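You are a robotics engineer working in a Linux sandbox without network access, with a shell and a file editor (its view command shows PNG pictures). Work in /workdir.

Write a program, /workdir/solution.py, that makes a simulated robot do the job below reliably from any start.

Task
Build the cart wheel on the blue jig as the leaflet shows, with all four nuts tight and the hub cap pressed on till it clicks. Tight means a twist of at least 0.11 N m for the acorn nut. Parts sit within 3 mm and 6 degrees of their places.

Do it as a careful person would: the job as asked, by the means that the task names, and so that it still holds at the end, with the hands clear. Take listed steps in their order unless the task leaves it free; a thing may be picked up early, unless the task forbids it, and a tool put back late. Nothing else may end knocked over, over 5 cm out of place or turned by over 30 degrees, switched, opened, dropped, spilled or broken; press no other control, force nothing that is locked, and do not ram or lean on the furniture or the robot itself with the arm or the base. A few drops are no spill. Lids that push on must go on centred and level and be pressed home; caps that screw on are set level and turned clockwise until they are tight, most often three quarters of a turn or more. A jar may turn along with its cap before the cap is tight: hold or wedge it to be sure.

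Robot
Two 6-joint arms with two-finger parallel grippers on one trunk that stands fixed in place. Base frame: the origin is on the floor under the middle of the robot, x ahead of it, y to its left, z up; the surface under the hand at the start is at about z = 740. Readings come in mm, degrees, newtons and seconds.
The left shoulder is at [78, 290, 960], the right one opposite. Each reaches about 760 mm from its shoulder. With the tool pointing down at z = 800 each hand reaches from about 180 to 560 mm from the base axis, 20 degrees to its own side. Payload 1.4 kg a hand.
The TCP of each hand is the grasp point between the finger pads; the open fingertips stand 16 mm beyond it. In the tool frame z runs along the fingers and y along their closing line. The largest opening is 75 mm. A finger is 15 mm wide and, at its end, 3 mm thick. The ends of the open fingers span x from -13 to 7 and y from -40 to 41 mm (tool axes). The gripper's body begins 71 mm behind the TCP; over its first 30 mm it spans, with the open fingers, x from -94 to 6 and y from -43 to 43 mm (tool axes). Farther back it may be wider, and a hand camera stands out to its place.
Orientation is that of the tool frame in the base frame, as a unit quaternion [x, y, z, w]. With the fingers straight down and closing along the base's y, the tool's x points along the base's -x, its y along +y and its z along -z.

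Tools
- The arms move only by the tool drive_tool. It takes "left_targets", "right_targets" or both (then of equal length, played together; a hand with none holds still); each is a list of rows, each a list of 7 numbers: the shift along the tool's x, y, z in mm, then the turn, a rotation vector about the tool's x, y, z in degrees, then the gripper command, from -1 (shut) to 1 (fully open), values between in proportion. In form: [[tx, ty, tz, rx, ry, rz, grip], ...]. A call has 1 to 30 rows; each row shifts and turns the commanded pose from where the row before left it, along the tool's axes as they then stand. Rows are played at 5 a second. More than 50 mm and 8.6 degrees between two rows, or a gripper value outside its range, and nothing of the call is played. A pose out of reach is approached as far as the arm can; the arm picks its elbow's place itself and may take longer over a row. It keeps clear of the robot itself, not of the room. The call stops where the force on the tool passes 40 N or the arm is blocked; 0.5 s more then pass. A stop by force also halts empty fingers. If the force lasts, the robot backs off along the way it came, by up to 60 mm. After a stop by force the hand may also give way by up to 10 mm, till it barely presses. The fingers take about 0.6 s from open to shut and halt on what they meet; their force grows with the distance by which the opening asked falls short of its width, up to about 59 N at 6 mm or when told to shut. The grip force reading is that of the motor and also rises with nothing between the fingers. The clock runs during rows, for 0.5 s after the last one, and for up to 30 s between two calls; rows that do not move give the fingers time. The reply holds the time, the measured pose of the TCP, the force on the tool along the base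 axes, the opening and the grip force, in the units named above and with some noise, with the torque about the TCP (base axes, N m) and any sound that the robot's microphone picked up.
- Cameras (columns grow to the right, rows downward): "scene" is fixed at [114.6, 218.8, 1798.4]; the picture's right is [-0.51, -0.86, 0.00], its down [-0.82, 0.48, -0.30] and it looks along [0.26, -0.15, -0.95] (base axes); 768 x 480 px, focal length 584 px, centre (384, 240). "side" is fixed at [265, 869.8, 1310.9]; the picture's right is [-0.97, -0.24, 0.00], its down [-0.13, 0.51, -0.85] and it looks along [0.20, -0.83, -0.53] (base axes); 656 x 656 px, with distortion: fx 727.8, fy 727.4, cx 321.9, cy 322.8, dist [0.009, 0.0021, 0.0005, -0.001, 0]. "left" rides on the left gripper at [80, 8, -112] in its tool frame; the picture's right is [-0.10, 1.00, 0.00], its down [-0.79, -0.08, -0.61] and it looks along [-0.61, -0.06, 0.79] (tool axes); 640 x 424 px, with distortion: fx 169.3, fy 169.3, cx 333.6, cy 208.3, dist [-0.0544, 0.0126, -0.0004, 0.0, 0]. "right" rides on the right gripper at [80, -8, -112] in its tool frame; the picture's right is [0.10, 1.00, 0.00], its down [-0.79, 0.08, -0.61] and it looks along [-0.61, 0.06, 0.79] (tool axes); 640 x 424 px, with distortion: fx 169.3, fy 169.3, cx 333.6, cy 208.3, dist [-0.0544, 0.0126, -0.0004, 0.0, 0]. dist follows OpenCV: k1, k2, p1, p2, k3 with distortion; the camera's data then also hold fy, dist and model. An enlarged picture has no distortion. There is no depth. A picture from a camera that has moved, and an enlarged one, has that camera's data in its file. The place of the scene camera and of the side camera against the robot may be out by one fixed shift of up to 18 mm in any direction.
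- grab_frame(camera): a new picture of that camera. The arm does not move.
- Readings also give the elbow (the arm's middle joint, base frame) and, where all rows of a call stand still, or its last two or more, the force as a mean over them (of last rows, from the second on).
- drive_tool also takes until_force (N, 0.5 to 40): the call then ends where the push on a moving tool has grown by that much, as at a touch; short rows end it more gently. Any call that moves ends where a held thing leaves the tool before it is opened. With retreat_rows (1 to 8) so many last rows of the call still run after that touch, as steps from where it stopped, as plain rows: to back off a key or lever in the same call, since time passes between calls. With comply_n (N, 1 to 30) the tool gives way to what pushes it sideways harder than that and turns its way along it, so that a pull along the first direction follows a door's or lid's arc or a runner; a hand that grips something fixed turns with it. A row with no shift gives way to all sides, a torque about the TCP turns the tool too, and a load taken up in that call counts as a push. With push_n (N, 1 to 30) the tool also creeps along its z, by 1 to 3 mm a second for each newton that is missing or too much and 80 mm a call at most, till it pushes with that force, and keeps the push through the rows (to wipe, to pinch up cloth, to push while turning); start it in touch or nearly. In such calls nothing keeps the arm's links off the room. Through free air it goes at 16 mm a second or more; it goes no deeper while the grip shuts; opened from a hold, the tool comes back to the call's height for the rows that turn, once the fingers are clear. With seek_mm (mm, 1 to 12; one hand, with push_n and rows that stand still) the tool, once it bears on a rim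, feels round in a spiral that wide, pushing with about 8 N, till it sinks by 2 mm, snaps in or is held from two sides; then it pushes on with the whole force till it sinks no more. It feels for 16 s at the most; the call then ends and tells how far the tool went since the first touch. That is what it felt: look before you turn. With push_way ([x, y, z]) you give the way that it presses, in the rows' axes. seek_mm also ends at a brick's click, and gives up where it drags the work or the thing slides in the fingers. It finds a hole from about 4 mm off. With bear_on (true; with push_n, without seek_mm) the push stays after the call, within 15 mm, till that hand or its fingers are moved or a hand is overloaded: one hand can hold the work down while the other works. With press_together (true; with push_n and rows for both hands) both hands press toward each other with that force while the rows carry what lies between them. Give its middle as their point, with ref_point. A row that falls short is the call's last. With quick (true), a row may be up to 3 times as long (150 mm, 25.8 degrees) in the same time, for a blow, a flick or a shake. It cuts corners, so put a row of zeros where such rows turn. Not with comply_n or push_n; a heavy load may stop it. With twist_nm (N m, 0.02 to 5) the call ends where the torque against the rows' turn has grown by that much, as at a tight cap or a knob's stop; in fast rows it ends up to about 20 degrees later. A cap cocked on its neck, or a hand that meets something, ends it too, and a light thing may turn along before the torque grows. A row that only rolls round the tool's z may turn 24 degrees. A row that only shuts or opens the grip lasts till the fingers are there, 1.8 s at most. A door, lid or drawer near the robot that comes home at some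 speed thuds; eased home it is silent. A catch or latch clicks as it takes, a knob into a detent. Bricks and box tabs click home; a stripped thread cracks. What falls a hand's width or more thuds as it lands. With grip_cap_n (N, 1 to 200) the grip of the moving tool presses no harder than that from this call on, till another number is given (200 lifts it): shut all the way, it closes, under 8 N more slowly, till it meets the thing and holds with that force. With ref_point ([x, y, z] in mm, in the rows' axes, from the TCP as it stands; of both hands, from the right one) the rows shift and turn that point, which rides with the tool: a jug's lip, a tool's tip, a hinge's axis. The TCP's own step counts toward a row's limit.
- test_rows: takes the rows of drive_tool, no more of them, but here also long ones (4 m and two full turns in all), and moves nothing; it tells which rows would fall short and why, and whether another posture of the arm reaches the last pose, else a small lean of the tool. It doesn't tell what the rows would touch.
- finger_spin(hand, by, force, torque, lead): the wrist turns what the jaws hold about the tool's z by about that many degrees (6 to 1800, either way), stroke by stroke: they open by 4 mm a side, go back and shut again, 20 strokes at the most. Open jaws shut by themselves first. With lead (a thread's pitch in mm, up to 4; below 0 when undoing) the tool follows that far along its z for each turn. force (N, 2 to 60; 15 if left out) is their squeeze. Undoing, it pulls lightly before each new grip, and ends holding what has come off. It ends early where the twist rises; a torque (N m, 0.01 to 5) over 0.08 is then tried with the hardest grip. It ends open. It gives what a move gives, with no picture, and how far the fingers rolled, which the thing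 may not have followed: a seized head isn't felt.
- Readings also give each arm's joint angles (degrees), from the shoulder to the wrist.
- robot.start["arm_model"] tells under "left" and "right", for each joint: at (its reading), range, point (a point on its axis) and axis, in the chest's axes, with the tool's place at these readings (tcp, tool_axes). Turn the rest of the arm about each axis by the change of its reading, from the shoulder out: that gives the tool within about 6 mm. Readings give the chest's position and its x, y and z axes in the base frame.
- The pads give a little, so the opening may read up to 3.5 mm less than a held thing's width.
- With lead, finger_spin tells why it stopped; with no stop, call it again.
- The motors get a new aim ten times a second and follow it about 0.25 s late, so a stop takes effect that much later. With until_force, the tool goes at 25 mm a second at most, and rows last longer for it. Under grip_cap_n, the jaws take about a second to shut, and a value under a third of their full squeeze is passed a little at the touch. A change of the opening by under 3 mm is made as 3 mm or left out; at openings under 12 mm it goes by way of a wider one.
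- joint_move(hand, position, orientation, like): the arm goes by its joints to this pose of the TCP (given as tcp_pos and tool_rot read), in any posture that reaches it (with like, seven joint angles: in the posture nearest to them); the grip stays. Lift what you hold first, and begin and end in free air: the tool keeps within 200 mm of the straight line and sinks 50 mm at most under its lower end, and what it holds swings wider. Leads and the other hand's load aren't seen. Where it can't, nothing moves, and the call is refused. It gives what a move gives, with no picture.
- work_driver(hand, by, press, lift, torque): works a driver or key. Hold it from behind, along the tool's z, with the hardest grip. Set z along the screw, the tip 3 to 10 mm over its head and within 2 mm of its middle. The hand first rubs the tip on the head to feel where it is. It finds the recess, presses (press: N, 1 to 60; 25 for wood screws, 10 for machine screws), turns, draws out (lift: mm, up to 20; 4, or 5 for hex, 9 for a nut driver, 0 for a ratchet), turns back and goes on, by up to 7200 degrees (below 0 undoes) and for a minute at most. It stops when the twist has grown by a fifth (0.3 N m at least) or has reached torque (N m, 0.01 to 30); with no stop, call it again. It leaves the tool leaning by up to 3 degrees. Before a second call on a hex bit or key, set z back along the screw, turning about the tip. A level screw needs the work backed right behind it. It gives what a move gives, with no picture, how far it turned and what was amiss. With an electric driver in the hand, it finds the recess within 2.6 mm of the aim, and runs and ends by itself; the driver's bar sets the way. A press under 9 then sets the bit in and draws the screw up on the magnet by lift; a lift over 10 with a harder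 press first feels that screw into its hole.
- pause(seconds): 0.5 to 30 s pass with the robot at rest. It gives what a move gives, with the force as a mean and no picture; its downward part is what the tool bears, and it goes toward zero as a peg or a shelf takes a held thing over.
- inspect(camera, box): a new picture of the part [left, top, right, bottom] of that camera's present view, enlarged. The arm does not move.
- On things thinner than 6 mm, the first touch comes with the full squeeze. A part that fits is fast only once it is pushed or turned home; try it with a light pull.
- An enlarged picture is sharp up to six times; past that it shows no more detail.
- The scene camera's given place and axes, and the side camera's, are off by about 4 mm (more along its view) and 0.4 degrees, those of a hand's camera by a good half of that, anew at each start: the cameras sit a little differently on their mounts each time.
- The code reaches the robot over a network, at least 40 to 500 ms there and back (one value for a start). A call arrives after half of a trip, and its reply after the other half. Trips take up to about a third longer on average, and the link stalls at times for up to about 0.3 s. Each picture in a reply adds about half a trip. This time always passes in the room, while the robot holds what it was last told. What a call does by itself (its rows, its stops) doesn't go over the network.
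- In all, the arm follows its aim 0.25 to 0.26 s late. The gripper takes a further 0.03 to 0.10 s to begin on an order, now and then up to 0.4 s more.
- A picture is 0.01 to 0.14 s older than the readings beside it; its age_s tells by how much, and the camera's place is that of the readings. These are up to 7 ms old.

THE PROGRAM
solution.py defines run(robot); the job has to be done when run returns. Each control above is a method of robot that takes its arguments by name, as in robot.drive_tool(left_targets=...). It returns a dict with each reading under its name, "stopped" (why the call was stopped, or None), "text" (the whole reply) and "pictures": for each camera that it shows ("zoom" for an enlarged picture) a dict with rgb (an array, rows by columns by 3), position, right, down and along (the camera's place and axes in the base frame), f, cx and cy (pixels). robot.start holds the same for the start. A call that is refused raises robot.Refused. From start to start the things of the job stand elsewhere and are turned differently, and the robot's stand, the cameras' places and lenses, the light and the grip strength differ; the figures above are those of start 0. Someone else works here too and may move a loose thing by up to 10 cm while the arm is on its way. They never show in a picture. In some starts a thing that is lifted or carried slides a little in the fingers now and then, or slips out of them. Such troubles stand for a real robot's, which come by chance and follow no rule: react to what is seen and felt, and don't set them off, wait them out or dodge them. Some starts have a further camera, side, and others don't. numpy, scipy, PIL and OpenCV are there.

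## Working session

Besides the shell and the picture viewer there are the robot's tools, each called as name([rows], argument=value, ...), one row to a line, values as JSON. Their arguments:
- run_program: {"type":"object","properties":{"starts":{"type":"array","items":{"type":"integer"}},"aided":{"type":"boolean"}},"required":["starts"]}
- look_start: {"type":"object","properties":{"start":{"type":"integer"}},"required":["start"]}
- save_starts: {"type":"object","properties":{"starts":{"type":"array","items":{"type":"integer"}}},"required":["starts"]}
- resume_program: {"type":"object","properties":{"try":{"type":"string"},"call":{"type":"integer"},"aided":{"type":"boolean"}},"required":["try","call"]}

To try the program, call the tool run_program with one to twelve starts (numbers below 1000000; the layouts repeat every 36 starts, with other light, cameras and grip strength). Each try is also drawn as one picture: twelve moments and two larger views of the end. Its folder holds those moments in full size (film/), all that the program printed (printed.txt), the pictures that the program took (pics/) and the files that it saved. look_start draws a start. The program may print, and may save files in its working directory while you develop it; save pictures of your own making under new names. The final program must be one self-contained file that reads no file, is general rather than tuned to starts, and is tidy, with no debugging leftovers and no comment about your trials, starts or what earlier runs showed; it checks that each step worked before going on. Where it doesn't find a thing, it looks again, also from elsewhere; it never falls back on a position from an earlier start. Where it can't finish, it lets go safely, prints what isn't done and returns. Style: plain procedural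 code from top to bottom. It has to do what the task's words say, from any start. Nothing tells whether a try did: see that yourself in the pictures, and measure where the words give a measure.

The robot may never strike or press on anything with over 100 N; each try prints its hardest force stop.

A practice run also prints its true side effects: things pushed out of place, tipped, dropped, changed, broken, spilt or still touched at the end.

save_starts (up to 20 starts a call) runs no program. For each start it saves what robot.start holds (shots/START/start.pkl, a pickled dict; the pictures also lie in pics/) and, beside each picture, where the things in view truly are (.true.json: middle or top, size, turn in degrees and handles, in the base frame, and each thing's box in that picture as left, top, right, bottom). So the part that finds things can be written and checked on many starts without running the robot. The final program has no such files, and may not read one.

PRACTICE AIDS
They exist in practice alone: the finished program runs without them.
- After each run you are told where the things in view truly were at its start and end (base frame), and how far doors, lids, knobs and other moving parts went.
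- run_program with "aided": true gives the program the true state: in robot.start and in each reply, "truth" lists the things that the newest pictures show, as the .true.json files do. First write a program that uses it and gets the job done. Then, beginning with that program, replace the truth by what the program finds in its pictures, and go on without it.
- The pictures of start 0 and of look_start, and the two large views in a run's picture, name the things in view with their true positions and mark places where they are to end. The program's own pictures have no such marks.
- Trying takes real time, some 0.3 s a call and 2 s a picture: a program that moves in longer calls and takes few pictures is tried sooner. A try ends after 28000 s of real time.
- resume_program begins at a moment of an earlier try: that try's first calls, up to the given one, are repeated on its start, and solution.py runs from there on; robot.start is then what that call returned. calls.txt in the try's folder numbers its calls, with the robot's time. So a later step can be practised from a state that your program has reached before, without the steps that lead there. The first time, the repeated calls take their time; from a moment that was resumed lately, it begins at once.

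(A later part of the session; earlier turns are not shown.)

```bash
cd /workdir && cat src/p1_geom.py src/p2_arm.py
```

```text
"""Builds the cart wheel on the blue jig. Lengths are in mm, angles in degrees, forces in N."""
import itertools
from collections import namedtuple
from contextlib import suppress

import cv2
import numpy as np
from numpy.linalg import inv, norm
from scipy.linalg import block_diag
from scipy.spatial import ConvexHull
from scipy.spatial.transform import Rotation

cv2.setNumThreads(1)

TABLE = 740.0
SIDE = {'left': 1, 'right': -1}
OTHER = {'left': 'right', 'right': 'left'}
RAD = np.pi / 180

world = {}      # the robot, the jig, the loose parts and the parts that are built in
arms = {}       # what is known of each arm


class Trouble(Exception):
    """A step that cannot be finished."""


class Slip(Trouble):
    """A held part has left the fingers."""


# ---------------------------------------------------------------- geometry

def rx(a):
    c, s = np.cos(a * RAD), np.sin(a * RAD)
    return np.array([[1, 0, 0], [0, c, -s], [0, s, c]])


def ry(a):
    c, s = np.cos(a * RAD), np.sin(a * RAD)
    return np.array([[c, 0, s], [0, 1, 0], [-s, 0, c]])


def rz(a):
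    c, s = np.cos(a * RAD), np.sin(a * RAD)
    return np.array([[c, -s, 0], [s, c, 0], [0, 0, 1]])


def pose(rot=None, at=(0, 0, 0)):
    out = np.eye(4)
    out[:3, 3] = at
    if rot is not None:
        out[:3, :3] = rot
    return out


def shift(x=0.0, y=0.0, z=0.0):
    return pose(at=(x, y, z))


def apply(frame, points):
    return np.asarray(points, float) @ frame[:3, :3].T + frame[:3, 3]


def twist(six):
    return pose(Rotation.from_rotvec(six[3:], degrees=True).as_matrix(), six[:3])


def untwist(frame):
    return np.r_[frame[:3, 3], Rotation.from_matrix(frame[:3, :3]).as_rotvec(degrees=True)]


def unit(v):
    return v / (norm(v, axis=-1, keepdims=True) + 1e-12)


def wrap(angle, period=360.0):
    return (angle + period / 2) % period - period / 2


def yaw_of(frame):
    """Turn about the vertical, for upright parts and for hands whose closing line is level."""
    return np.arctan2(-frame[0, 1], frame[1, 1]) / RAD


def pointing(yaw, tilt):
    """Fingers down, their tips leaning by tilt towards the heading yaw."""
    return rz(yaw) @ ry(180 - tilt)


def blend(a, b, share):
    step = untwist(inv(a) @ b)
    return a @ twist(step * share)


# ---------------------------------------------------------------- the arms

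LOWEST = np.array([-140, -80, 26, -83, 8, -110.0])
HIGHEST = np.array([165, 112, 168, 83, 172, 110.0])
FRICTION = np.array([0.5, 1.7, 0.9, 0.9, 0.7, 0.75])        # how far each joint trails its aim
SCATTER = np.array([0.1, 0.22, 0.3, 0.2, 0.16, 0.2])        # how well each joint makes a small step
STIFFNESS = np.array([80, 80, 80, 10, 10, 10.0]) * RAD      # N m for each degree
ERROR_SIZES = np.r_[30, 30, 6, 0.02, 0.02, 4, [3] * 6, [3] * 6, [0.2] * 6, [1.0] * 6]
MIDDLE = np.array([30, 45, 70, 40, 90, 0.0])


def links(hand, q):
    """The frames of the six joints and of the tool, as the motors read them."""
    s = SIDE[hand]
    steps = [pose(rz(-s * q[0]), (60, 300 * s, 960)), pose(ry(q[1]), (20, 0, 0)), pose(ry(q[2]), (0, 0, 264)),
             pose(ry(q[3]), (-60, 0, 245)), pose(rx(-s * (q[4] - 90)), (0, 0, 74)), pose(rz(-s * q[5])),
             shift(44, 0, 166.3)]
    return list(itertools.accumulate(steps, np.matmul))


def jacobian(hand, q, point):
    """Shift of the point and turn of the tool for one degree of each joint."""
    f, s = links(hand, q), SIDE[hand]
    axes = np.array([-s * f[0][:3, 2], f[1][:3, 1], f[2][:3, 1], f[3][:3, 1], -s * f[4][:3, 0], -s * f[5][:3, 2]])
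    levers = point - np.array([frame[:3, 3] for frame in f[:6]])
    return np.vstack([np.cross(axes, levers).T * RAD, axes.T])


def solve_joints(hand, tool):
    s, rot = SIDE[hand], tool[:3, :3]
    wrist = tool[:3, 3] - rot @ [44, 0, 166.3] - [60, 300 * s, 960]
    swing = np.arctan2(wrist[1], wrist[0]) / RAD
    rot = rz(-swing) @ rot
    pitch, side = np.arctan2(rot[0, 2], rot[2, 2]) / RAD % 360, -np.arcsin(rot[1, 2]) / RAD
    rot = rx(-side) @ ry(-pitch) @ rot
    out, up = norm(wrist[:2]) - 20 - 74 * np.sin(pitch * RAD), wrist[2] - 74 * np.cos(pitch * RAD)
    upper, fore = 264, np.hypot(60, 245)
    bend = np.arccos(np.clip((out ** 2 + up ** 2 - upper ** 2 - fore ** 2) / (2 * upper * fore), -1, 1))
    shoulder = (np.arctan2(out, up) - np.arctan2(fore * np.sin(bend), upper + fore * np.cos(bend))) / RAD
    elbow = (bend + np.arctan2(60, 245)) / RAD
    roll = np.arctan2(rot[1, 0], rot[0, 0]) / RAD
    return np.array([-s * swing, shoulder, elbow, pitch - shoulder - elbow, 90 - s * side, -s * roll])


def error_terms(hand, q, play):
    """The arm's errors: of its foot, of its joints (zero, play, scale) and of its hand."""
    e = arms[hand]['errors']
    return twist(e[:6]), e[6:12] - e[18:24] * play + e[24:] * (q - MIDDLE) / 100, twist(e[12:18])


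def model_pose(hand, q, play):
    foot, joints, palm = error_terms(hand, q, play)
    return foot @ links(hand, q + joints)[-1] @ palm


def hand_pose(hand):
    """Where the fingers truly are, as far as known."""
    arm = arms[hand]
    return arm['patch'] @ model_pose(hand, arm['q'], arm['play'])


def joints_for(hand, target):
    arm = arms[hand]
    foot, _, palm = error_terms(hand, MIDDLE, 0)
    q = solve_joints(hand, inv(arm['patch'] @ foot) @ target @ inv(palm))
    return q - error_terms(hand, q, arm['play'])[1]


def joint_room(hand, target):
    q = joints_for(hand, target)
    return min((q - LOWEST).min(), (HIGHEST - q).min())


def fit_errors(hand):
    """Fits the arm's errors to all poses that its camera has measured against the jig."""
    arm = arms[hand]
    spread = np.array([0.4, 0.4, 0.4, 0.12, 0.12, 0.12])
    for _ in range(4):
        normal, right = np.diag(ERROR_SIZES ** -2.0), -arm['errors'] / ERROR_SIZES ** 2
        for q, play, seen in arm['sightings']:
            foot, joints, _ = error_terms(hand, q, play)
            here = model_pose(hand, q, play)
            miss = untwist(inv(here) @ world['jig']['pose'] @ seen) / spread
            local = np.kron(np.eye(2), here[:3, :3].T)
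            by_foot = np.eye(6)
            by_foot[:3, 3:] = np.cross(np.eye(3), here[:3, 3] - foot[:3, 3]).T * RAD
            by_joint = (local @ np.kron(np.eye(2), foot[:3, :3])
                        @ jacobian(hand, q + joints, apply(inv(foot), here[:3, 3])))
            rows = np.hstack([local @ by_foot, by_joint, np.eye(6), -by_joint * play, by_joint * (q - MIDDLE) / 100])
            rows /= spread[:, None]
            weight = 1 / (1 + miss @ miss / 30)
            normal += weight * rows.T @ rows
            right += weight * rows.T @ miss
        arm['errors'] = arm['errors'] + np.linalg.solve(normal, right)


def read_tool(reply, hand):
    return pose(Rotation.from_quat(reply[hand + '_tool_rot']).as_matrix(), reply[hand + '_tcp_pos'])


def read_joints(reply, hand):
    """The joint readings, with their rounding made good from the tool's pose."""
    q, tool = np.array(reply[hand + '_joint angles'])[[0, 1, 3, 4, 5, 6]], read_tool(reply, hand)
    here = links(hand, q)[-1]
    rows = jacobian(hand, q, here[:3, 3])
    miss = np.r_[tool[:3, 3] - here[:3, 3], untwist(tool @ inv(here))[3:]]
    return q + np.linalg.solve(rows.T @ rows + np.eye(6), rows.T @ miss)


def take_readings(reply):
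    for hand, arm in arms.items():
        q = read_joints(reply, hand)
        arm['play'], arm['q'] = np.clip(arm['play'] + (q - arm['q']) / 0.17, -1, 1), q
        arm['width'] = reply[hand + '_grip_width']
        arm['force'] = np.array(reply[hand + '_wrist_force'])
        arm['moment'] = np.array(reply[hand + '_moment'])


def rows_between(a, b, opening, quick):
    step = untwist(inv(a) @ b)
    n = int(max(norm(step[:3]) / 48, norm(step[3:]) / 8.3) / (3 if quick else 1)) + 1
    stops = [blend(a, b, i / n) for i in range(n + 1)]
    return [[*map(float, untwist(inv(p) @ r)), float(opening / 37.5 - 1)] for p, r in zip(stops, stops[1:])]


def regain(hand):
    """After rows that fell short, brings the arm to a known aim close to where it is."""
    arm, robot = arms[hand], world['robot']
    for lift in (0, 15, 40, 80):
        tool = shift(lift / 2, lift / 2 * SIDE[hand], lift) @ links(hand, arm['q'])[-1]
        q = solve_joints(hand, tool)
        try:
            take_readings(robot.joint_move(hand=hand, position=tool[:3, 3].tolist(), like=np.insert(q, 2, 0).tolist(),
                                           orientation=Rotation.from_matrix(tool[:3, :3]).as_quat().tolist()))
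        except robot.Refused:
            continue
        arm['aim'], arm['side'] = q, np.zeros(6)
        return
    raise Trouble(f'the {hand} arm is stuck')


def send(hand, aims, opening=None, **options):
    """Plays joint aims, one a row. The opening is one value or one for each aim."""
    arm = arms[hand]
    openings = np.broadcast_to(arm['opening'] if opening is None else opening, len(aims))
    tools = [links(hand, q)[-1] for q in [arm['aim'], *aims]]
    rows = [row for a, b, o in zip(tools, tools[1:], openings) for row in rows_between(a, b, o, options.get('quick'))]
    arm['aim'], arm['opening'] = aims[-1], openings[-1]
    for first in range(0, len(rows), 30):
        reply = world['robot'].drive_tool(**{hand + '_targets': rows[first:first + 30]}, **options)
        take_readings(reply)
        world['heard'] += [line for line in reply['text'].splitlines() if line.startswith('heard')]
        if reply['stopped']:
            arm['aim'], arm['side'] = arm['q'], np.zeros(6)
            break
        if 'out of reach' in reply['text']:
            regain(hand)
            break
    if arm['held']:
        kind = arm['held']['kind']
        if 'left the tool' in str(reply['stopped']) or arm['width'] < GRIPS[kind].width - (8 if kind in SLANTS else 5):
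            raise Slip(f'the {kind} has slipped out of the fingers')


def bend(hand, point, force, q=None):
    """How far the aims must lie beyond the joints for a point of the hand to press with that force."""
    return jacobian(hand, arms[hand]['q'] if q is None else q, point)[:3].T @ force / RAD / 1000 / STIFFNESS


def burden(hand):
    """How far the aims must lead to carry what the hand holds."""
    held = arms[hand]['held']
    return bend(hand, place_of(held)[:3, 3], [0, 0, WEIGHTS.get(held['kind'], 0)]) if held else np.zeros(6)


def trail(hand, side):
    """How far the aims must lead for the joints to move to these sides."""
    back, forth = arms[hand]['lead']
    return (forth + back) / 2 + side * (forth - back) / 2 + burden(hand)


def learn_trail(hand, slid, rate):
    """Joints that have just slid to rest show how far they trail."""
    arm = arms[hand]
    behind = arm['aim'] - arm['q'] - burden(hand)
    for j in np.flatnonzero(slid):
        way, side = int(arm['side'][j] > 0), arm['side'][j]
        found = np.clip(behind[j], side * FRICTION[j] - 2.5, side * FRICTION[j] + 2.5)
        arm['lead'][[way, 1 - way], j] += rate * (found - arm['lead'][way, j]) * np.array([1, 0.4])


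def follow(hand, path, opening=None, extra=0.0, free=True, **options):
    """Takes the joints along a path, their aims leading by what friction takes, plus extra."""
    arm = arms[hand]
    aims, turned_at, run = [], arm['q'].copy(), np.zeros(6)
    for q, more in zip(path, np.broadcast_to(extra, (len(path), 6))):
        going = abs(q - turned_at) > 0.12
        side = np.where(going, np.sign(q - turned_at), arm['side'])
        run = run * (side == arm['side']) + going * abs(q - turned_at)
        arm['side'], turned_at = side, np.where(going, q, turned_at)
        aims.append(q + trail(hand, arm['side']) + more)
    send(hand, aims, opening, **options)
    if free:
        learn_trail(hand, run > 0.7, 0.4)


def eased(n):
    return (1 - np.cos(np.arange(1, n + 1) * np.pi / n)) / 2


def line_to(hand, start, end, pace):
    """Joint path of a straight, eased move; pace is the mean step of a row."""
    step = untwist(inv(start) @ end)
    n = int(max(norm(step[:3]) / pace, norm(step[3:]) / min(5, pace / 3))) + 2
    path = [joints_for(hand, blend(start, end, share)) for share in eased(n)]
    return [np.clip(q, LOWEST - [0, 0, 8, 3, 3, 4], HIGHEST + 3) for q in path]


def move(hand, *targets, pace=25, opening=None, free=True):
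    stops = [hand_pose(hand), *targets]
    path = [q for a, b in zip(stops, stops[1:]) for q in line_to(hand, a, b, pace)]
    follow(hand, path + path[-1:], opening, free=free)


def miss_of(hand, target, point):
    """Shift of a point of the hand, and turn, that would bring the hand to the target."""
    here = hand_pose(hand)
    return np.r_[apply(target, point) - apply(here, point), untwist(target @ inv(here))[3:]]


def nudge(hand, miss, point, allowed):
    """One small correction, by those joints that promise to leave the least of the miss."""
    arm = arms[hand]
    rows = jacobian(hand, arm['q'], apply(hand_pose(hand), point)) / allowed[:, None]
    miss = miss / allowed
    best = (np.inf,)
    for chosen in itertools.product((False, True), repeat=6):
        chosen = np.array(chosen)
        if chosen.any():
            part = rows[:, chosen]
            step = np.linalg.solve(part.T @ part + 0.01 * np.eye(chosen.sum()), part.T @ miss)
            cost = norm(miss - part @ step) ** 2 + 0.5 * norm(part * SCATTER[chosen]) ** 2
            if cost < best[0]:
                best = (cost, chosen, step)
    _, chosen, step = best
    before, goal = arm['q'], arm['q'].copy()
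    goal[chosen] += step
    arm['side'][chosen] = np.sign(step)
    aim = goal + trail(hand, arm['side'] * chosen)
    send(hand, [aim, aim])
    arm['asked'] = goal - before  #D
    learn_trail(hand, chosen & ((abs(arm['q'] - before) > 0.22) | (abs(goal - before) > 0.45)), 0.4)


def settle(hand, target, point=(0, 0, 0), allowed=(1, 1, 1, 1.5, 1.5, 1.5), tries=6):
    """Corrects the hand's pose until each part of its miss is about within what is allowed."""
    allowed = np.array(allowed, float)
    for _ in range(tries):
        miss = miss_of(hand, target, point)
        if norm(miss / allowed) < 1.3:
            return True
        nudge(hand, miss, point, allowed)
    return norm(miss_of(hand, target, point) / allowed) < 1.3


def set_fingers(hand, opening, rows=3, **options):
    send(hand, [arms[hand]['aim']] * rows, opening, **options)


def relax(hand, opening=None):
    """Takes the strain out of the joints, and then sets the fingers."""
    arm = arms[hand]
    arm['side'] = np.zeros(6)
    rest = arm['q'] + trail(hand, arm['side'])
    send(hand, [rest] * 5, [arm['opening']] * 2 + [arm['opening'] if opening is None else opening] * 3)


def shoulder_way(hand, point):
    """The point's shift for each mm that the shoulder alone lowers it, and the joints' turn for that."""
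    column = jacobian(hand, arms[hand]['q'], point)[:3, 1]
    return column / -column[2], np.eye(6)[1] / -column[2]


def sink(hand, point, depth):
    """Lowers the point by the shoulder alone, the other joints resting."""
    arm = arms[hand]
    arm['side'] = np.eye(6)[1]
    first, step = arm['q'] + trail(hand, arm['side']), shoulder_way(hand, point)[1] * depth
    send(hand, [first + step * share for share in (0, 0.25, 0.5, 0.75, 1, 1)])
```

```bash
cd /workdir && cat src/p3_vision.py src/p4_shapes.py
```

```text
# ---------------------------------------------------------------- seeing

def camera_frame(picture):
    u, _, v = np.linalg.svd(np.array([picture['right'], picture['down'], picture['along']]).T)
    return pose(u @ v, picture['position'])


def pixels(view, points):
    """Array positions of points given in the camera's frame."""
    return points[..., :2] / np.maximum(points[..., 2:], 1.0) * view['f'] + view['centre']


def look(hand, point, span):
    """An enlarged picture, about span wide at the point; None if the point is out of sight."""
    arm = arms[hand]
    lens = arm['lens']
    seen = apply(inv(hand_pose(hand) @ arm['mount']), point)
    ray = seen[:2] / max(seen[2], 1.0)
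    r2 = min(ray @ ray, 4.0)
    middle = ray * (1 + lens['k'][0] * r2 + lens['k'][1] * r2 ** 2) * lens['f'] + lens['centre']
    if not ((middle > 0) & (middle < lens['size'])).all():
        return None
    half = lens['size'] / 2 * np.clip(span * lens['f'] * norm(seen) / seen[2] ** 2 / lens['size'][0], 1 / 6, 0.99)
    middle = np.clip(middle, half, lens['size'] - half)
    return picture_of(hand, [int(v) for v in (*(middle - half), *(middle + half))])


def picture_of(hand, box):
    arm = arms[hand]
    picture = world['robot'].inspect(camera=hand, box=box)['pictures']['zoom']
    return {'hand': hand, 'pose': hand_pose(hand), 'mount': arm['mount'], 'width': arm['width'], 'slopes': {},
            'rgb': picture['rgb'], 'f': picture['f'], 'centre': np.array([picture['cx'], picture['cy']]) - 0.5}


def eye_of(view):
    return view['pose'] @ view['mount']


def in_picture(view, spots, border=3):
    return ((spots > border) & (spots < np.array(view['rgb'].shape[1::-1]) - 1 - border)).all(-1)


def sample(image, spots):
    spots = spots.astype('f4')
    return cv2.remap(image, spots[..., 0], spots[..., 1], cv2.INTER_LINEAR)


def slopes(view, blur):
    if blur not in view['slopes']:
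        image = cv2.GaussianBlur(np.sqrt(view['rgb'].astype('f4') + 8) * 16, (0, 0), blur)
        view['slopes'][blur] = (cv2.Sobel(image, -1, 1, 0, scale=blur / 8), cv2.Sobel(image, -1, 0, 1, scale=blur / 8))
    return view['slopes'][blur]


def contrast(view, blur, spots, normals):
    """Strength of the picture's edges at the spots, as far as they run square to the normals."""
    gx, gy = (sample(image, spots) for image in slopes(view, blur))
    nx, ny = normals[..., :1].astype('f4'), normals[..., 1:].astype('f4')
    return np.maximum(norm(gx * nx + gy * ny, axis=-1) - 0.7 * norm(gy * nx - gx * ny, axis=-1), 0)


def outline(shape, eye, spacing):
    """Points and tangents along a shape's edges, seen from the eye (all in the shape's frame)."""
    points, tangents = [], []
    for x, y, r, z in shape['rings']:
        n = int(np.clip(2 * np.pi * r / spacing, 10, 120))
        a = (np.arange(n) + 0.5) * 2 * np.pi / n
        points.append(np.c_[x + r * np.cos(a), y + r * np.sin(a), np.full(n, z)])
        tangents.append(np.c_[-np.sin(a), np.cos(a), np.zeros(n)])
    for x, y, *profile in shape['profiles']:
        (r, z), (dr, dz) = np.transpose(profile[:-1]), np.diff(profile, axis=0).T
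        n = int(np.clip(2 * np.pi * r.mean() / spacing, 10, 120))
        a = (np.arange(n)[:, None] + 0.5) * 2 * np.pi / n
        facing = ((eye[0] - x) * np.cos(a) + (eye[1] - y) * np.sin(a) - r) * dz - (eye[2] - z) * dr > 0
        turn, corner = np.nonzero(facing[:, 1:] != facing[:, :-1])
        a, r, z = a[turn, 0], r[corner + 1], z[corner + 1]
        points.append(np.c_[x + r * np.cos(a), y + r * np.sin(a), z])
        tangents.append(np.c_[-np.sin(a), np.cos(a), np.zeros(len(a))])
    lines = list(shape['lines'])
    for x, y, r, low, high in shape['sides']:
        towards = np.arctan2(eye[1] - y, eye[0] - x)
        aside = np.arccos(min(1, r / np.hypot(eye[0] - x, eye[1] - y)))
        for a in (towards - aside, towards + aside):
            lines.append([np.array([x + r * np.cos(a), y + r * np.sin(a), z]) for z in (low, high)])
    for x, y, z, r in shape['balls']:
        away = np.array([x, y, z]) - eye
        right = unit(np.cross(away, [0, 0, 1]))
        up = unit(np.cross(right, away))
        a = np.linspace(0.2, np.pi - 0.2, int(np.clip(np.pi * r / spacing, 5, 30)))[:, None]
        points.append([x, y, z] + r * (np.cos(a) * right + np.sin(a) * up))
        tangents.append(np.cos(a) * up - np.sin(a) * right)
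    for a, b in lines:
        n = int(np.clip(norm(b - a) / spacing, 2, 24))
        points.append(a + (np.arange(n)[:, None] + 1) / (n + 1) * (b - a))
        tangents.append(np.tile(unit(b - a), (n, 1)))
    return np.vstack(points), np.vstack(tangents)


def hidden(points, eye, shape, margin):
    """Which points the shape, grown by the margin, hides from the eye (all in the shape's frame)."""
    way = eye - points + 1e-7
    out = np.zeros(len(points), bool)
    if shape['tubes']:
        x, y, inner, outer, low, high = np.array(shape['tubes'], float).T
        ox, oy, dx, dy, dz = points[:, :1] - x, points[:, 1:2] - y, way[:, :1], way[:, 1:2], way[:, 2:]
        flat = dx ** 2 + dy ** 2
        middle = -(ox * dx + oy * dy) / flat
        nearest = ox ** 2 + oy ** 2 - middle ** 2 * flat
        half = np.sqrt(np.maximum((outer + margin) ** 2 - nearest, 0) / flat)
        a, b = (low - margin - points[:, 2:]) / dz, (high + margin - points[:, 2:]) / dz
        enter = np.maximum(np.maximum(np.minimum(a, b), middle - half), 0)
        leave = np.minimum(np.minimum(np.maximum(a, b), middle + half), 1)
        farthest = nearest + flat * np.maximum((enter - middle) ** 2, (leave - middle) ** 2)
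        out |= ((leave > enter) & ((inner == 0) | (farthest > (inner - margin) ** 2))).any(1)
    for planes in shape['hulls']:
        rate = way @ planes[:, :3].T
        cross = (margin - planes[:, 3] - points @ planes[:, :3].T) / rate
        out |= np.where(rate > 0, cross, 1).min(1) > np.where(rate < 0, cross, 0).max(1)
    return out


def place_of(thing, views=()):
    """A thing's pose. That of a held thing is kept against its hand."""
    if not thing['holder']:
        return thing['pose']
    own = [view['pose'] for view in views if view['hand'] == thing['holder']]
    return (own[0] if own else hand_pose(thing['holder'])) @ thing['pose']


def visible_edges(view, thing, views, screens, spacing=7):
    """World points, pixel places and pixel normals of the edges of a thing that the view shows."""
    eye, place = eye_of(view), place_of(thing, views)
    local_eye = apply(inv(place), eye[:3, 3])
    points, tangents = outline(thing['shape'], local_eye, spacing * norm(local_eye) / view['f'])
    shown = ~hidden(points, local_eye, thing['shape'], -0.2)
    points, tangents = apply(place, points[shown]), tangents[shown] @ place[:3, :3].T
    seen = apply(inv(eye), points)
    spots = pixels(view, seen)
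    shown = in_picture(view, spots) & (seen[:, 2] > 20)
    for other in screens:
        if other is not thing and shown.any():
            back = inv(place_of(other, views))
            shown[shown] = ~hidden(apply(back, points[shown]), apply(back, eye[:3, 3]), other['shape'],
                                   other['shape']['margin'])
    along = unit(pixels(view, seen + 0.05 * tangents @ eye[:3, :3]) - spots)[shown]
    return points[shown], spots[shown], np.c_[-along[:, 1], along[:, 0]]


def nearest_edges(view, spots, normals, reach):
    """Distance along each normal to the likeliest edge, and how sure that edge is."""
    steps = np.arange(-2 * reach - 2, 2 * reach + 3) / 2
    blur = 1.0 if reach < 5 else 1.5 if reach < 10 else 2.5
    g = contrast(view, blur, spots[:, None] + steps[:, None] * normals[:, None], normals[:, None])
    peak = (g[:, 1:-1] >= g[:, 2:]) & (g[:, 1:-1] > g[:, :-2])
    score = peak * np.minimum(g[:, 1:-1], 10) * np.exp(-0.85 * (steps[1:-1] / reach) ** 2)
    rows, best = np.arange(len(g)), score.argmax(1) + 1
    before, top, after = g[rows, best - 1], g[rows, best], g[rows, best + 1]
    distance = steps[best] + 0.25 * np.clip((before - after) / (before - 2 * top + after - 1e-9), -1, 1)
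    return distance, np.clip(top / 2.2 - 0.6, 0, 1) * peak.any(1)


def pose_rows(frame, points, pull):
    """Change of the pixel distances for a small twist of the frame that carries the points."""
    pull = pull @ frame[:3, :3]
    return np.hstack([pull, np.cross(apply(inv(frame), points), pull) * RAD])


def fit(views, things, free, screens=(), reaches=(10, 6, 3, 2, 2)):
    """Lays the things' edges on those of the views.

    free lists (view or thing, six spreads): these poses are corrected in place. Each thing and each view is told
    as 'match' which share of its edges was found, and as 'count' how many were in sight.
    """
    before = [item['pose'].copy() for item, _ in free]
    spreads = block_diag(*(np.diag(spread) if np.ndim(spread) == 1 else spread for _, spread in free))
    firm = inv(spreads @ spreads.T + 1e-6 * np.eye(len(spreads)))
    screens = [*things, *screens, *(fingers_of(view) for view in views)]
    for reach in reaches:
        found = []
        for view, thing in itertools.product(views, things):
            others = [s for s in screens if not (s['kind'] == thing['kind'] == 'fingers')]
            points, spots, normals = visible_edges(view, thing, views, others)
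            if not len(points):
                continue
            eye = eye_of(view)
            seen = apply(inv(eye), points)
            pull = np.c_[normals, -(normals * seen[:, :2]).sum(1) / seen[:, 2]] * view['f'] / seen[:, 2:]
            pull = pull @ eye[:3, :3].T
            rows = np.zeros((len(points), len(firm)))
            for k, (item, _) in enumerate(free):
                if item is thing:
                    rows[:, 6 * k:6 * k + 6] = pose_rows(place_of(thing, views), points, pull)
                elif 'hand' in item:
                    sign = int(item['hand'] == thing['holder']) - int(item is view)
                    rows[:, 6 * k:6 * k + 6] = sign * pose_rows(item['pose'], points, pull)
            found.append((rows, *nearest_edges(view, spots, normals, reach), np.tile([id(view), id(thing)], (len(points), 1))))
        if not found:
            break
        rows, distance, sure, owners = (np.concatenate(column) for column in zip(*found))
        back = -np.concatenate([untwist(inv(start) @ item['pose']) for start, (item, _) in zip(before, free)])
        step, scale = np.zeros(len(firm)), max(reach / 3, 0.8)
        for _ in range(6):
            weight = 0.3 * sure / (1 + ((distance - rows @ step) / scale) ** 2) ** 2 / scale ** 2
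            step = np.linalg.solve(rows.T @ (rows * weight[:, None]) + firm, rows.T @ (weight * distance) + firm @ back)
        for k, (item, _) in enumerate(free):
            item['pose'] = item['pose'] @ twist(step[6 * k:6 * k + 6])
    for item in (*views, *things):
        good = (sure * (abs(distance - rows @ step) < 1.3))[(owners == id(item)).any(1)] if found else []
        item['count'], item['match'] = len(good), float(np.sum(good) / max(len(good), 8))


def sweep(views, things, shifts, screens=(), blur=2.0):
    """How well the things' edges show in the views for each of the shifts (world axes)."""
    total, count = np.zeros(len(shifts)), 0
    screens = [*things, *screens, *(fingers_of(view) for view in views if things[0]['kind'] != 'fingers')]
    for view in views:
        edges = [visible_edges(view, thing, views, screens) for thing in things]
        points, _, normals = (np.vstack(column) for column in zip(*edges))
        keep = np.linspace(0, len(points) - 1, min(len(points), 90)).astype(int)
        count += len(keep)
        back = inv(eye_of(view))
        for first in range(0, len(shifts) if len(keep) else 0, 2000):
            spots = pixels(view, apply(back, points[keep]) + shifts[first:first + 2000, None] @ back[:3, :3].T)
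            total[first:first + 2000] += np.minimum(contrast(view, blur, spots, normals[keep]) / 6, 1).sum(1)
    return total / max(count, 12)


def grid(*axes):
    """Shifts on a grid; each axis is (direction, reach, step)."""
    ranges = [np.arange(-int(reach / step), int(reach / step) + 1) * step for _, reach, step in axes]
    return np.stack(np.meshgrid(*ranges), -1).reshape(-1, len(axes)) @ np.array([way for way, _, _ in axes], float)


def level_grid(reach, step):
    return grid(((1, 0, 0), reach, step), ((0, 1, 0), reach, step))


def across_grid(view, point, reach, step):
    """Shifts square to the ray from the view's eye to the point."""
    ray = unit(point - eye_of(view)[:3, 3])
    right = unit(np.cross(ray, eye_of(view)[:3, 1]))
    return grid((right, reach, step), (np.cross(ray, right), reach, step))


def best_shift(views, things, shifts, screens=(), blur=2.0):
    scores = sweep(views, things, shifts, screens, blur) - 0.04 * norm(shifts, axis=1) / norm(shifts, axis=1).max()
    return shift(*shifts[scores.argmax()]), scores.max()


def on_plane(view, spots, height):
    """Where the rays through the spots meet the level plane at that height."""
    eye = eye_of(view)
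    spots = np.atleast_2d(spots)
    rays = np.c_[(spots - view['centre']) / view['f'], np.ones(len(spots))] @ eye[:3, :3].T
    return eye[:3, 3] + rays * (height - eye[2, 3]) / np.minimum(rays[:, 2:], -0.05)


# ---------------------------------------------------------------- the shapes

def shape(rings=(), sides=(), tubes=(), balls=(), lines=(), hulls=(), profiles=(), margin=0.5):
    """Edges and bodies. Rings are (r, z), sides (r, low, high), tubes (inner, outer, low, high), balls (z, r);
    a profile is a chain of (r, z) along a turned surface, of which only the outline shows."""
    def centred(items):
        return [(0, 0, *item) for item in items]
    return {'rings': centred(rings), 'sides': centred(sides), 'tubes': centred(tubes), 'balls': centred(balls),
            'lines': list(lines), 'hulls': [ConvexHull(corners).equations for corners in hulls],
            'profiles': centred(profiles), 'margin': margin}


def merged(*shapes):
    out = {key: [item for one in shapes for item in one[key]] for key in shapes[0] if key != 'margin'}
    return {**out, 'margin': shapes[0]['margin']}


def moved(one, x, y):
    out = {key: [(item[0] + x, item[1] + y, *item[2:]) for item in one[key]]
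           for key in ('rings', 'sides', 'tubes', 'balls', 'profiles')}
    out['lines'] = [(a + [x, y, 0], b + [x, y, 0]) for a, b in one['lines']]
    out['hulls'] = [np.c_[p[:, :3], p[:, 3] - p[:, :2] @ [x, y]] for p in one['hulls']]
    return {**out, 'margin': one['margin']}


def corners(count, across, z, turn=0.0):
    a = (turn + (np.arange(count) + 0.5) * 360 / count) * RAD
    r = across / 2 / np.cos(np.pi / count)
    return np.c_[r * np.cos(a), r * np.sin(a), np.full(count, z)]


def loop(points):
    return [(points[i - 1], points[i]) for i in range(len(points))]


def hexagon(across, low, high):
    """A six-sided prism with its flats towards x."""
    foot, top = corners(6, across, low), corners(6, across, high)
    return shape(lines=loop(foot) + loop(top) + list(zip(foot, top)), hulls=[np.vstack([foot, top])])


def bore(r, low, high):
    return [(r + 1, high), (r, high), (r, low), (r + 1, low)]


def at_studs(one):
    return merged(*(moved(one, x, y) for x, y in STUDS))


STUDS = [(x, y) for x in (28.28, -28.28) for y in (-28.28, 28.28)]
POST_TOP, PIN_TOP = 40.5, 72.3
PLATE = corners(4, 170, 10.0)
DISH = [(55, 0.4), (61.7, 0.4), (62.65, 1.4), (62.65, 13.25), (69.7, 13.25), (69.9, 14.6), (69.3, 15.4), (60.8, 15.4),
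        (59.3, 12.8), (59.3, 3)]
WASHER = [(4.8, 3), (4.4, 2.6), (4.4, 0.4), (4.8, 0), (9.07, 0), (9.47, 0.4), (9.47, 2.6), (9.07, 3)]
SEAL = [(10, 0), (15.1, 0), (16.06, 1), (16.06, 6.8), (15.1, 7.8), (7.2, 7.8), (6.37, 6.9), (6.37, 0)]
CAP = [(10, 0), (19.9, 0), (20.3, 0.4), (20.3, 27.7), (19.5, 30.7), (5, 30.7)]
SHOULDER = [(101.3, 32.2), (98.9, 34.9), (92, 39.9), (65.1, 41.5), (62.9, 39.2)]

SHAPES = {
    'jig': merged(
        shape(rings=[(4.1, PIN_TOP), (10, 12.8)], sides=[(5.9, 13, 70)], tubes=[(0, 5.9, 0, 71)],
              lines=loop(PLATE) + loop(corners(4, 170, 1.0)), hulls=[np.vstack([PLATE, corners(4, 170, 0.0)])]),
        at_studs(shape(rings=[(12.03, POST_TOP)], sides=[(12.03, 10, POST_TOP)], tubes=[(7.3, 12.03, 0, POST_TOP)],
                       lines=loop(corners(6, 13.55, POST_TOP, 30)))),
        *(moved(shape(lines=loop(corners(6, 10, 13.8))), x, y) for x in (72, -72) for y in (72, -72))),
    'bolt': merged(hexagon(13.05, 0.75, 5.3), shape(rings=[(2.95, 22.2)], sides=[(3.95, 6, 20)], tubes=[(0, 3.85, 0, 20.5)])),
    'lower bearing': shape(rings=[(16.47, 0.3), (11.77, 12), (8.47, 12), (7.04, 12)], sides=[(13.85, 4, 11)],
                           tubes=[(6.2, 14, 0, 11.2), (6.2, 16.3, 0.6, 2)]),
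    'upper bearing': shape(rings=[(14, 0.7), (16.55, 11.5), (11.8, 12), (8.55, 12), (6.7, 12)], sides=[(14, 1, 9)],
                           tubes=[(6.2, 14, 0.7, 11.2), (6.2, 16.5, 10.3, 11.5)]),
    'spacer': shape(rings=[(9.3, 1.2), (9.3, 28), (6.15, 28.1)], sides=[(9.3, 2, 27)], tubes=[(6.15, 9.3, 1.2, 28)]),
    'red rim half': merged(
        shape(rings=[(70, 1.9), (62.4, 32.5), (14.05, 52.7)], sides=[(16.5, 36, 51)],
              tubes=[(60, 69.5, 0, 1.9), (14.05, 62.4, 0, 32.5), (14.05, 16.5, 0, 52)]),
        at_studs(shape(rings=[(4.75, 33.5)]))),
    'tyre': shape(profiles=[SHOULDER + [(r, 42 - z) for r, z in SHOULDER[::-1]] + SHOULDER[:2]],
                  tubes=[(63, 101, 10, 32), (63, 91, 2.8, 39.2), (65.3, 72, 1, 41)]),
    'white rim half': merged(
        shape(rings=[(17.5, 3)], profiles=[DISH, bore(17.5, 0, 3)],
              tubes=[(17.7, 62, -0.6, -0.4), (59.6, 62.4, 1.2, 13), (60.4, 62.4, 12, 14.5), (60.9, 69.6, 13.4, 15.2)]),
        at_studs(shape(rings=[(4.75, 3)], profiles=[bore(4.75, 0, 3)]))),
    'washer': shape(profiles=[WASHER + WASHER[:2]], sides=[(9.47, 0, 3)], tubes=[(4.6, 9.3, 0.3, 2.7)]),
    'nut': merged(hexagon(14.15, 0, 16), shape(balls=[(16.2, 6.5)], tubes=[(0, 5.5, 0, 20)])),
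    'seal': shape(profiles=[SEAL], rings=[(16.06, 6.9)], sides=[(16.06, 1, 6.8)], tubes=[(6.5, 15.9, 0.8, 7)]),
    'cap': shape(profiles=[CAP], sides=[(20.3, 1, 26.7)], tubes=[(0, 20, 0.4, 27.7), (0, 19.3, 1, 30.6)]),
}
BUILT_SHAPES = {
    'white rim half': merged(shape(rings=[(17.5, 3)], profiles=[DISH],
                                   tubes=[(17.7, 62, 0, 2.8), *(tube[2:] for tube in SHAPES['white rim half']['tubes'][1:])]),
                             at_studs(shape(rings=[(4.75, 3)]))),
}

# One finger in the hand's frame, y counted from its pad: the tip, the part behind it, and its edges in the picture.
CORNER = np.array([4.0, 0, 16.8])
KNUCKLE = [[4.4, 0, -10.2], [4.4, 7.6, -10.2], [-30.5, 0, -10.2], [-29, 7.6, -10.2]]
FINGER = [np.array([[4, 0, 16.9], [4.6, 2.5, 16.9], [-7.6, 0, 16.4], [-7.6, 2.5, 16.4], *KNUCKLE]),
          np.array([*KNUCKLE, [5, 0, -58], [5, 27, -52], [-70, 0, -58], [-66, 27, -52]])]
FINGER_EDGE = np.array([[4.67, 12.16, -22], [4.34, 7.56, -10.24], [4.6, 2.45, 16.93], [3.44, 0, 16.93],
                        [-7.57, -0.04, 16.44], [-28.56, 0.35, -8]])
PALM = np.array(list(itertools.product((-94, 8), (-50, 50), (-71, -190))), float)


def thing_of(kind, place, holder=None):
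    return {'kind': kind, 'shape': SHAPES[kind], 'pose': place, 'holder': holder}


def both_fingers(points, width):
    return [(points + [0, width / 2, 0]) * [1, s, 1] for s in (1, -1)]


def finger_shape(width):
    return shape(lines=[edge for points in both_fingers(FINGER_EDGE, width) for edge in loop(points)[1:]])


def fingers_of(view):
    if 'fingers' not in view:
        hulls = [points for part in FINGER for points in both_fingers(part, view['width'])]
        view['fingers'] = {'kind': 'fingers', 'holder': view['hand'], 'pose': np.eye(4),
                           'shape': shape(hulls=[*hulls, PALM], margin=0.7)}
    return view['fingers']


def hand_points(hand, width):
    """Points all over the fingers, the palm and the camera."""
    camera = arms[hand]['mount']
    bodies = [*(points for part in FINGER for points in both_fingers(part, width)), PALM,
              apply(camera, list(itertools.product((-16, 16), (-16, 16), (-26, 6))))]
    return np.vstack([(body[:, None] + body)[np.triu_indices(8)] / 2 for body in bodies])


def clearance(points, things):
    """The least distance of the points from the things and the table."""
    least = points[:, 2].min() - TABLE
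    for thing in things:
        if norm(points - thing['pose'][:3, 3], axis=1).min() > 150:
            continue
        local = apply(inv(thing['pose']), points)
        for x, y, inner, outer, low, high in thing['shape']['tubes']:
            r = np.hypot(local[:, 0] - x, local[:, 1] - y)
            gaps = [r - outer, (inner or -99) - r, low - local[:, 2], local[:, 2] - high]
            least = min(least, np.max(gaps, axis=0).min())
        for planes in thing['shape']['hulls']:
            least = min(least, (local @ planes[:, :3].T + planes[:, 3]).max(1).min())
    return least
```

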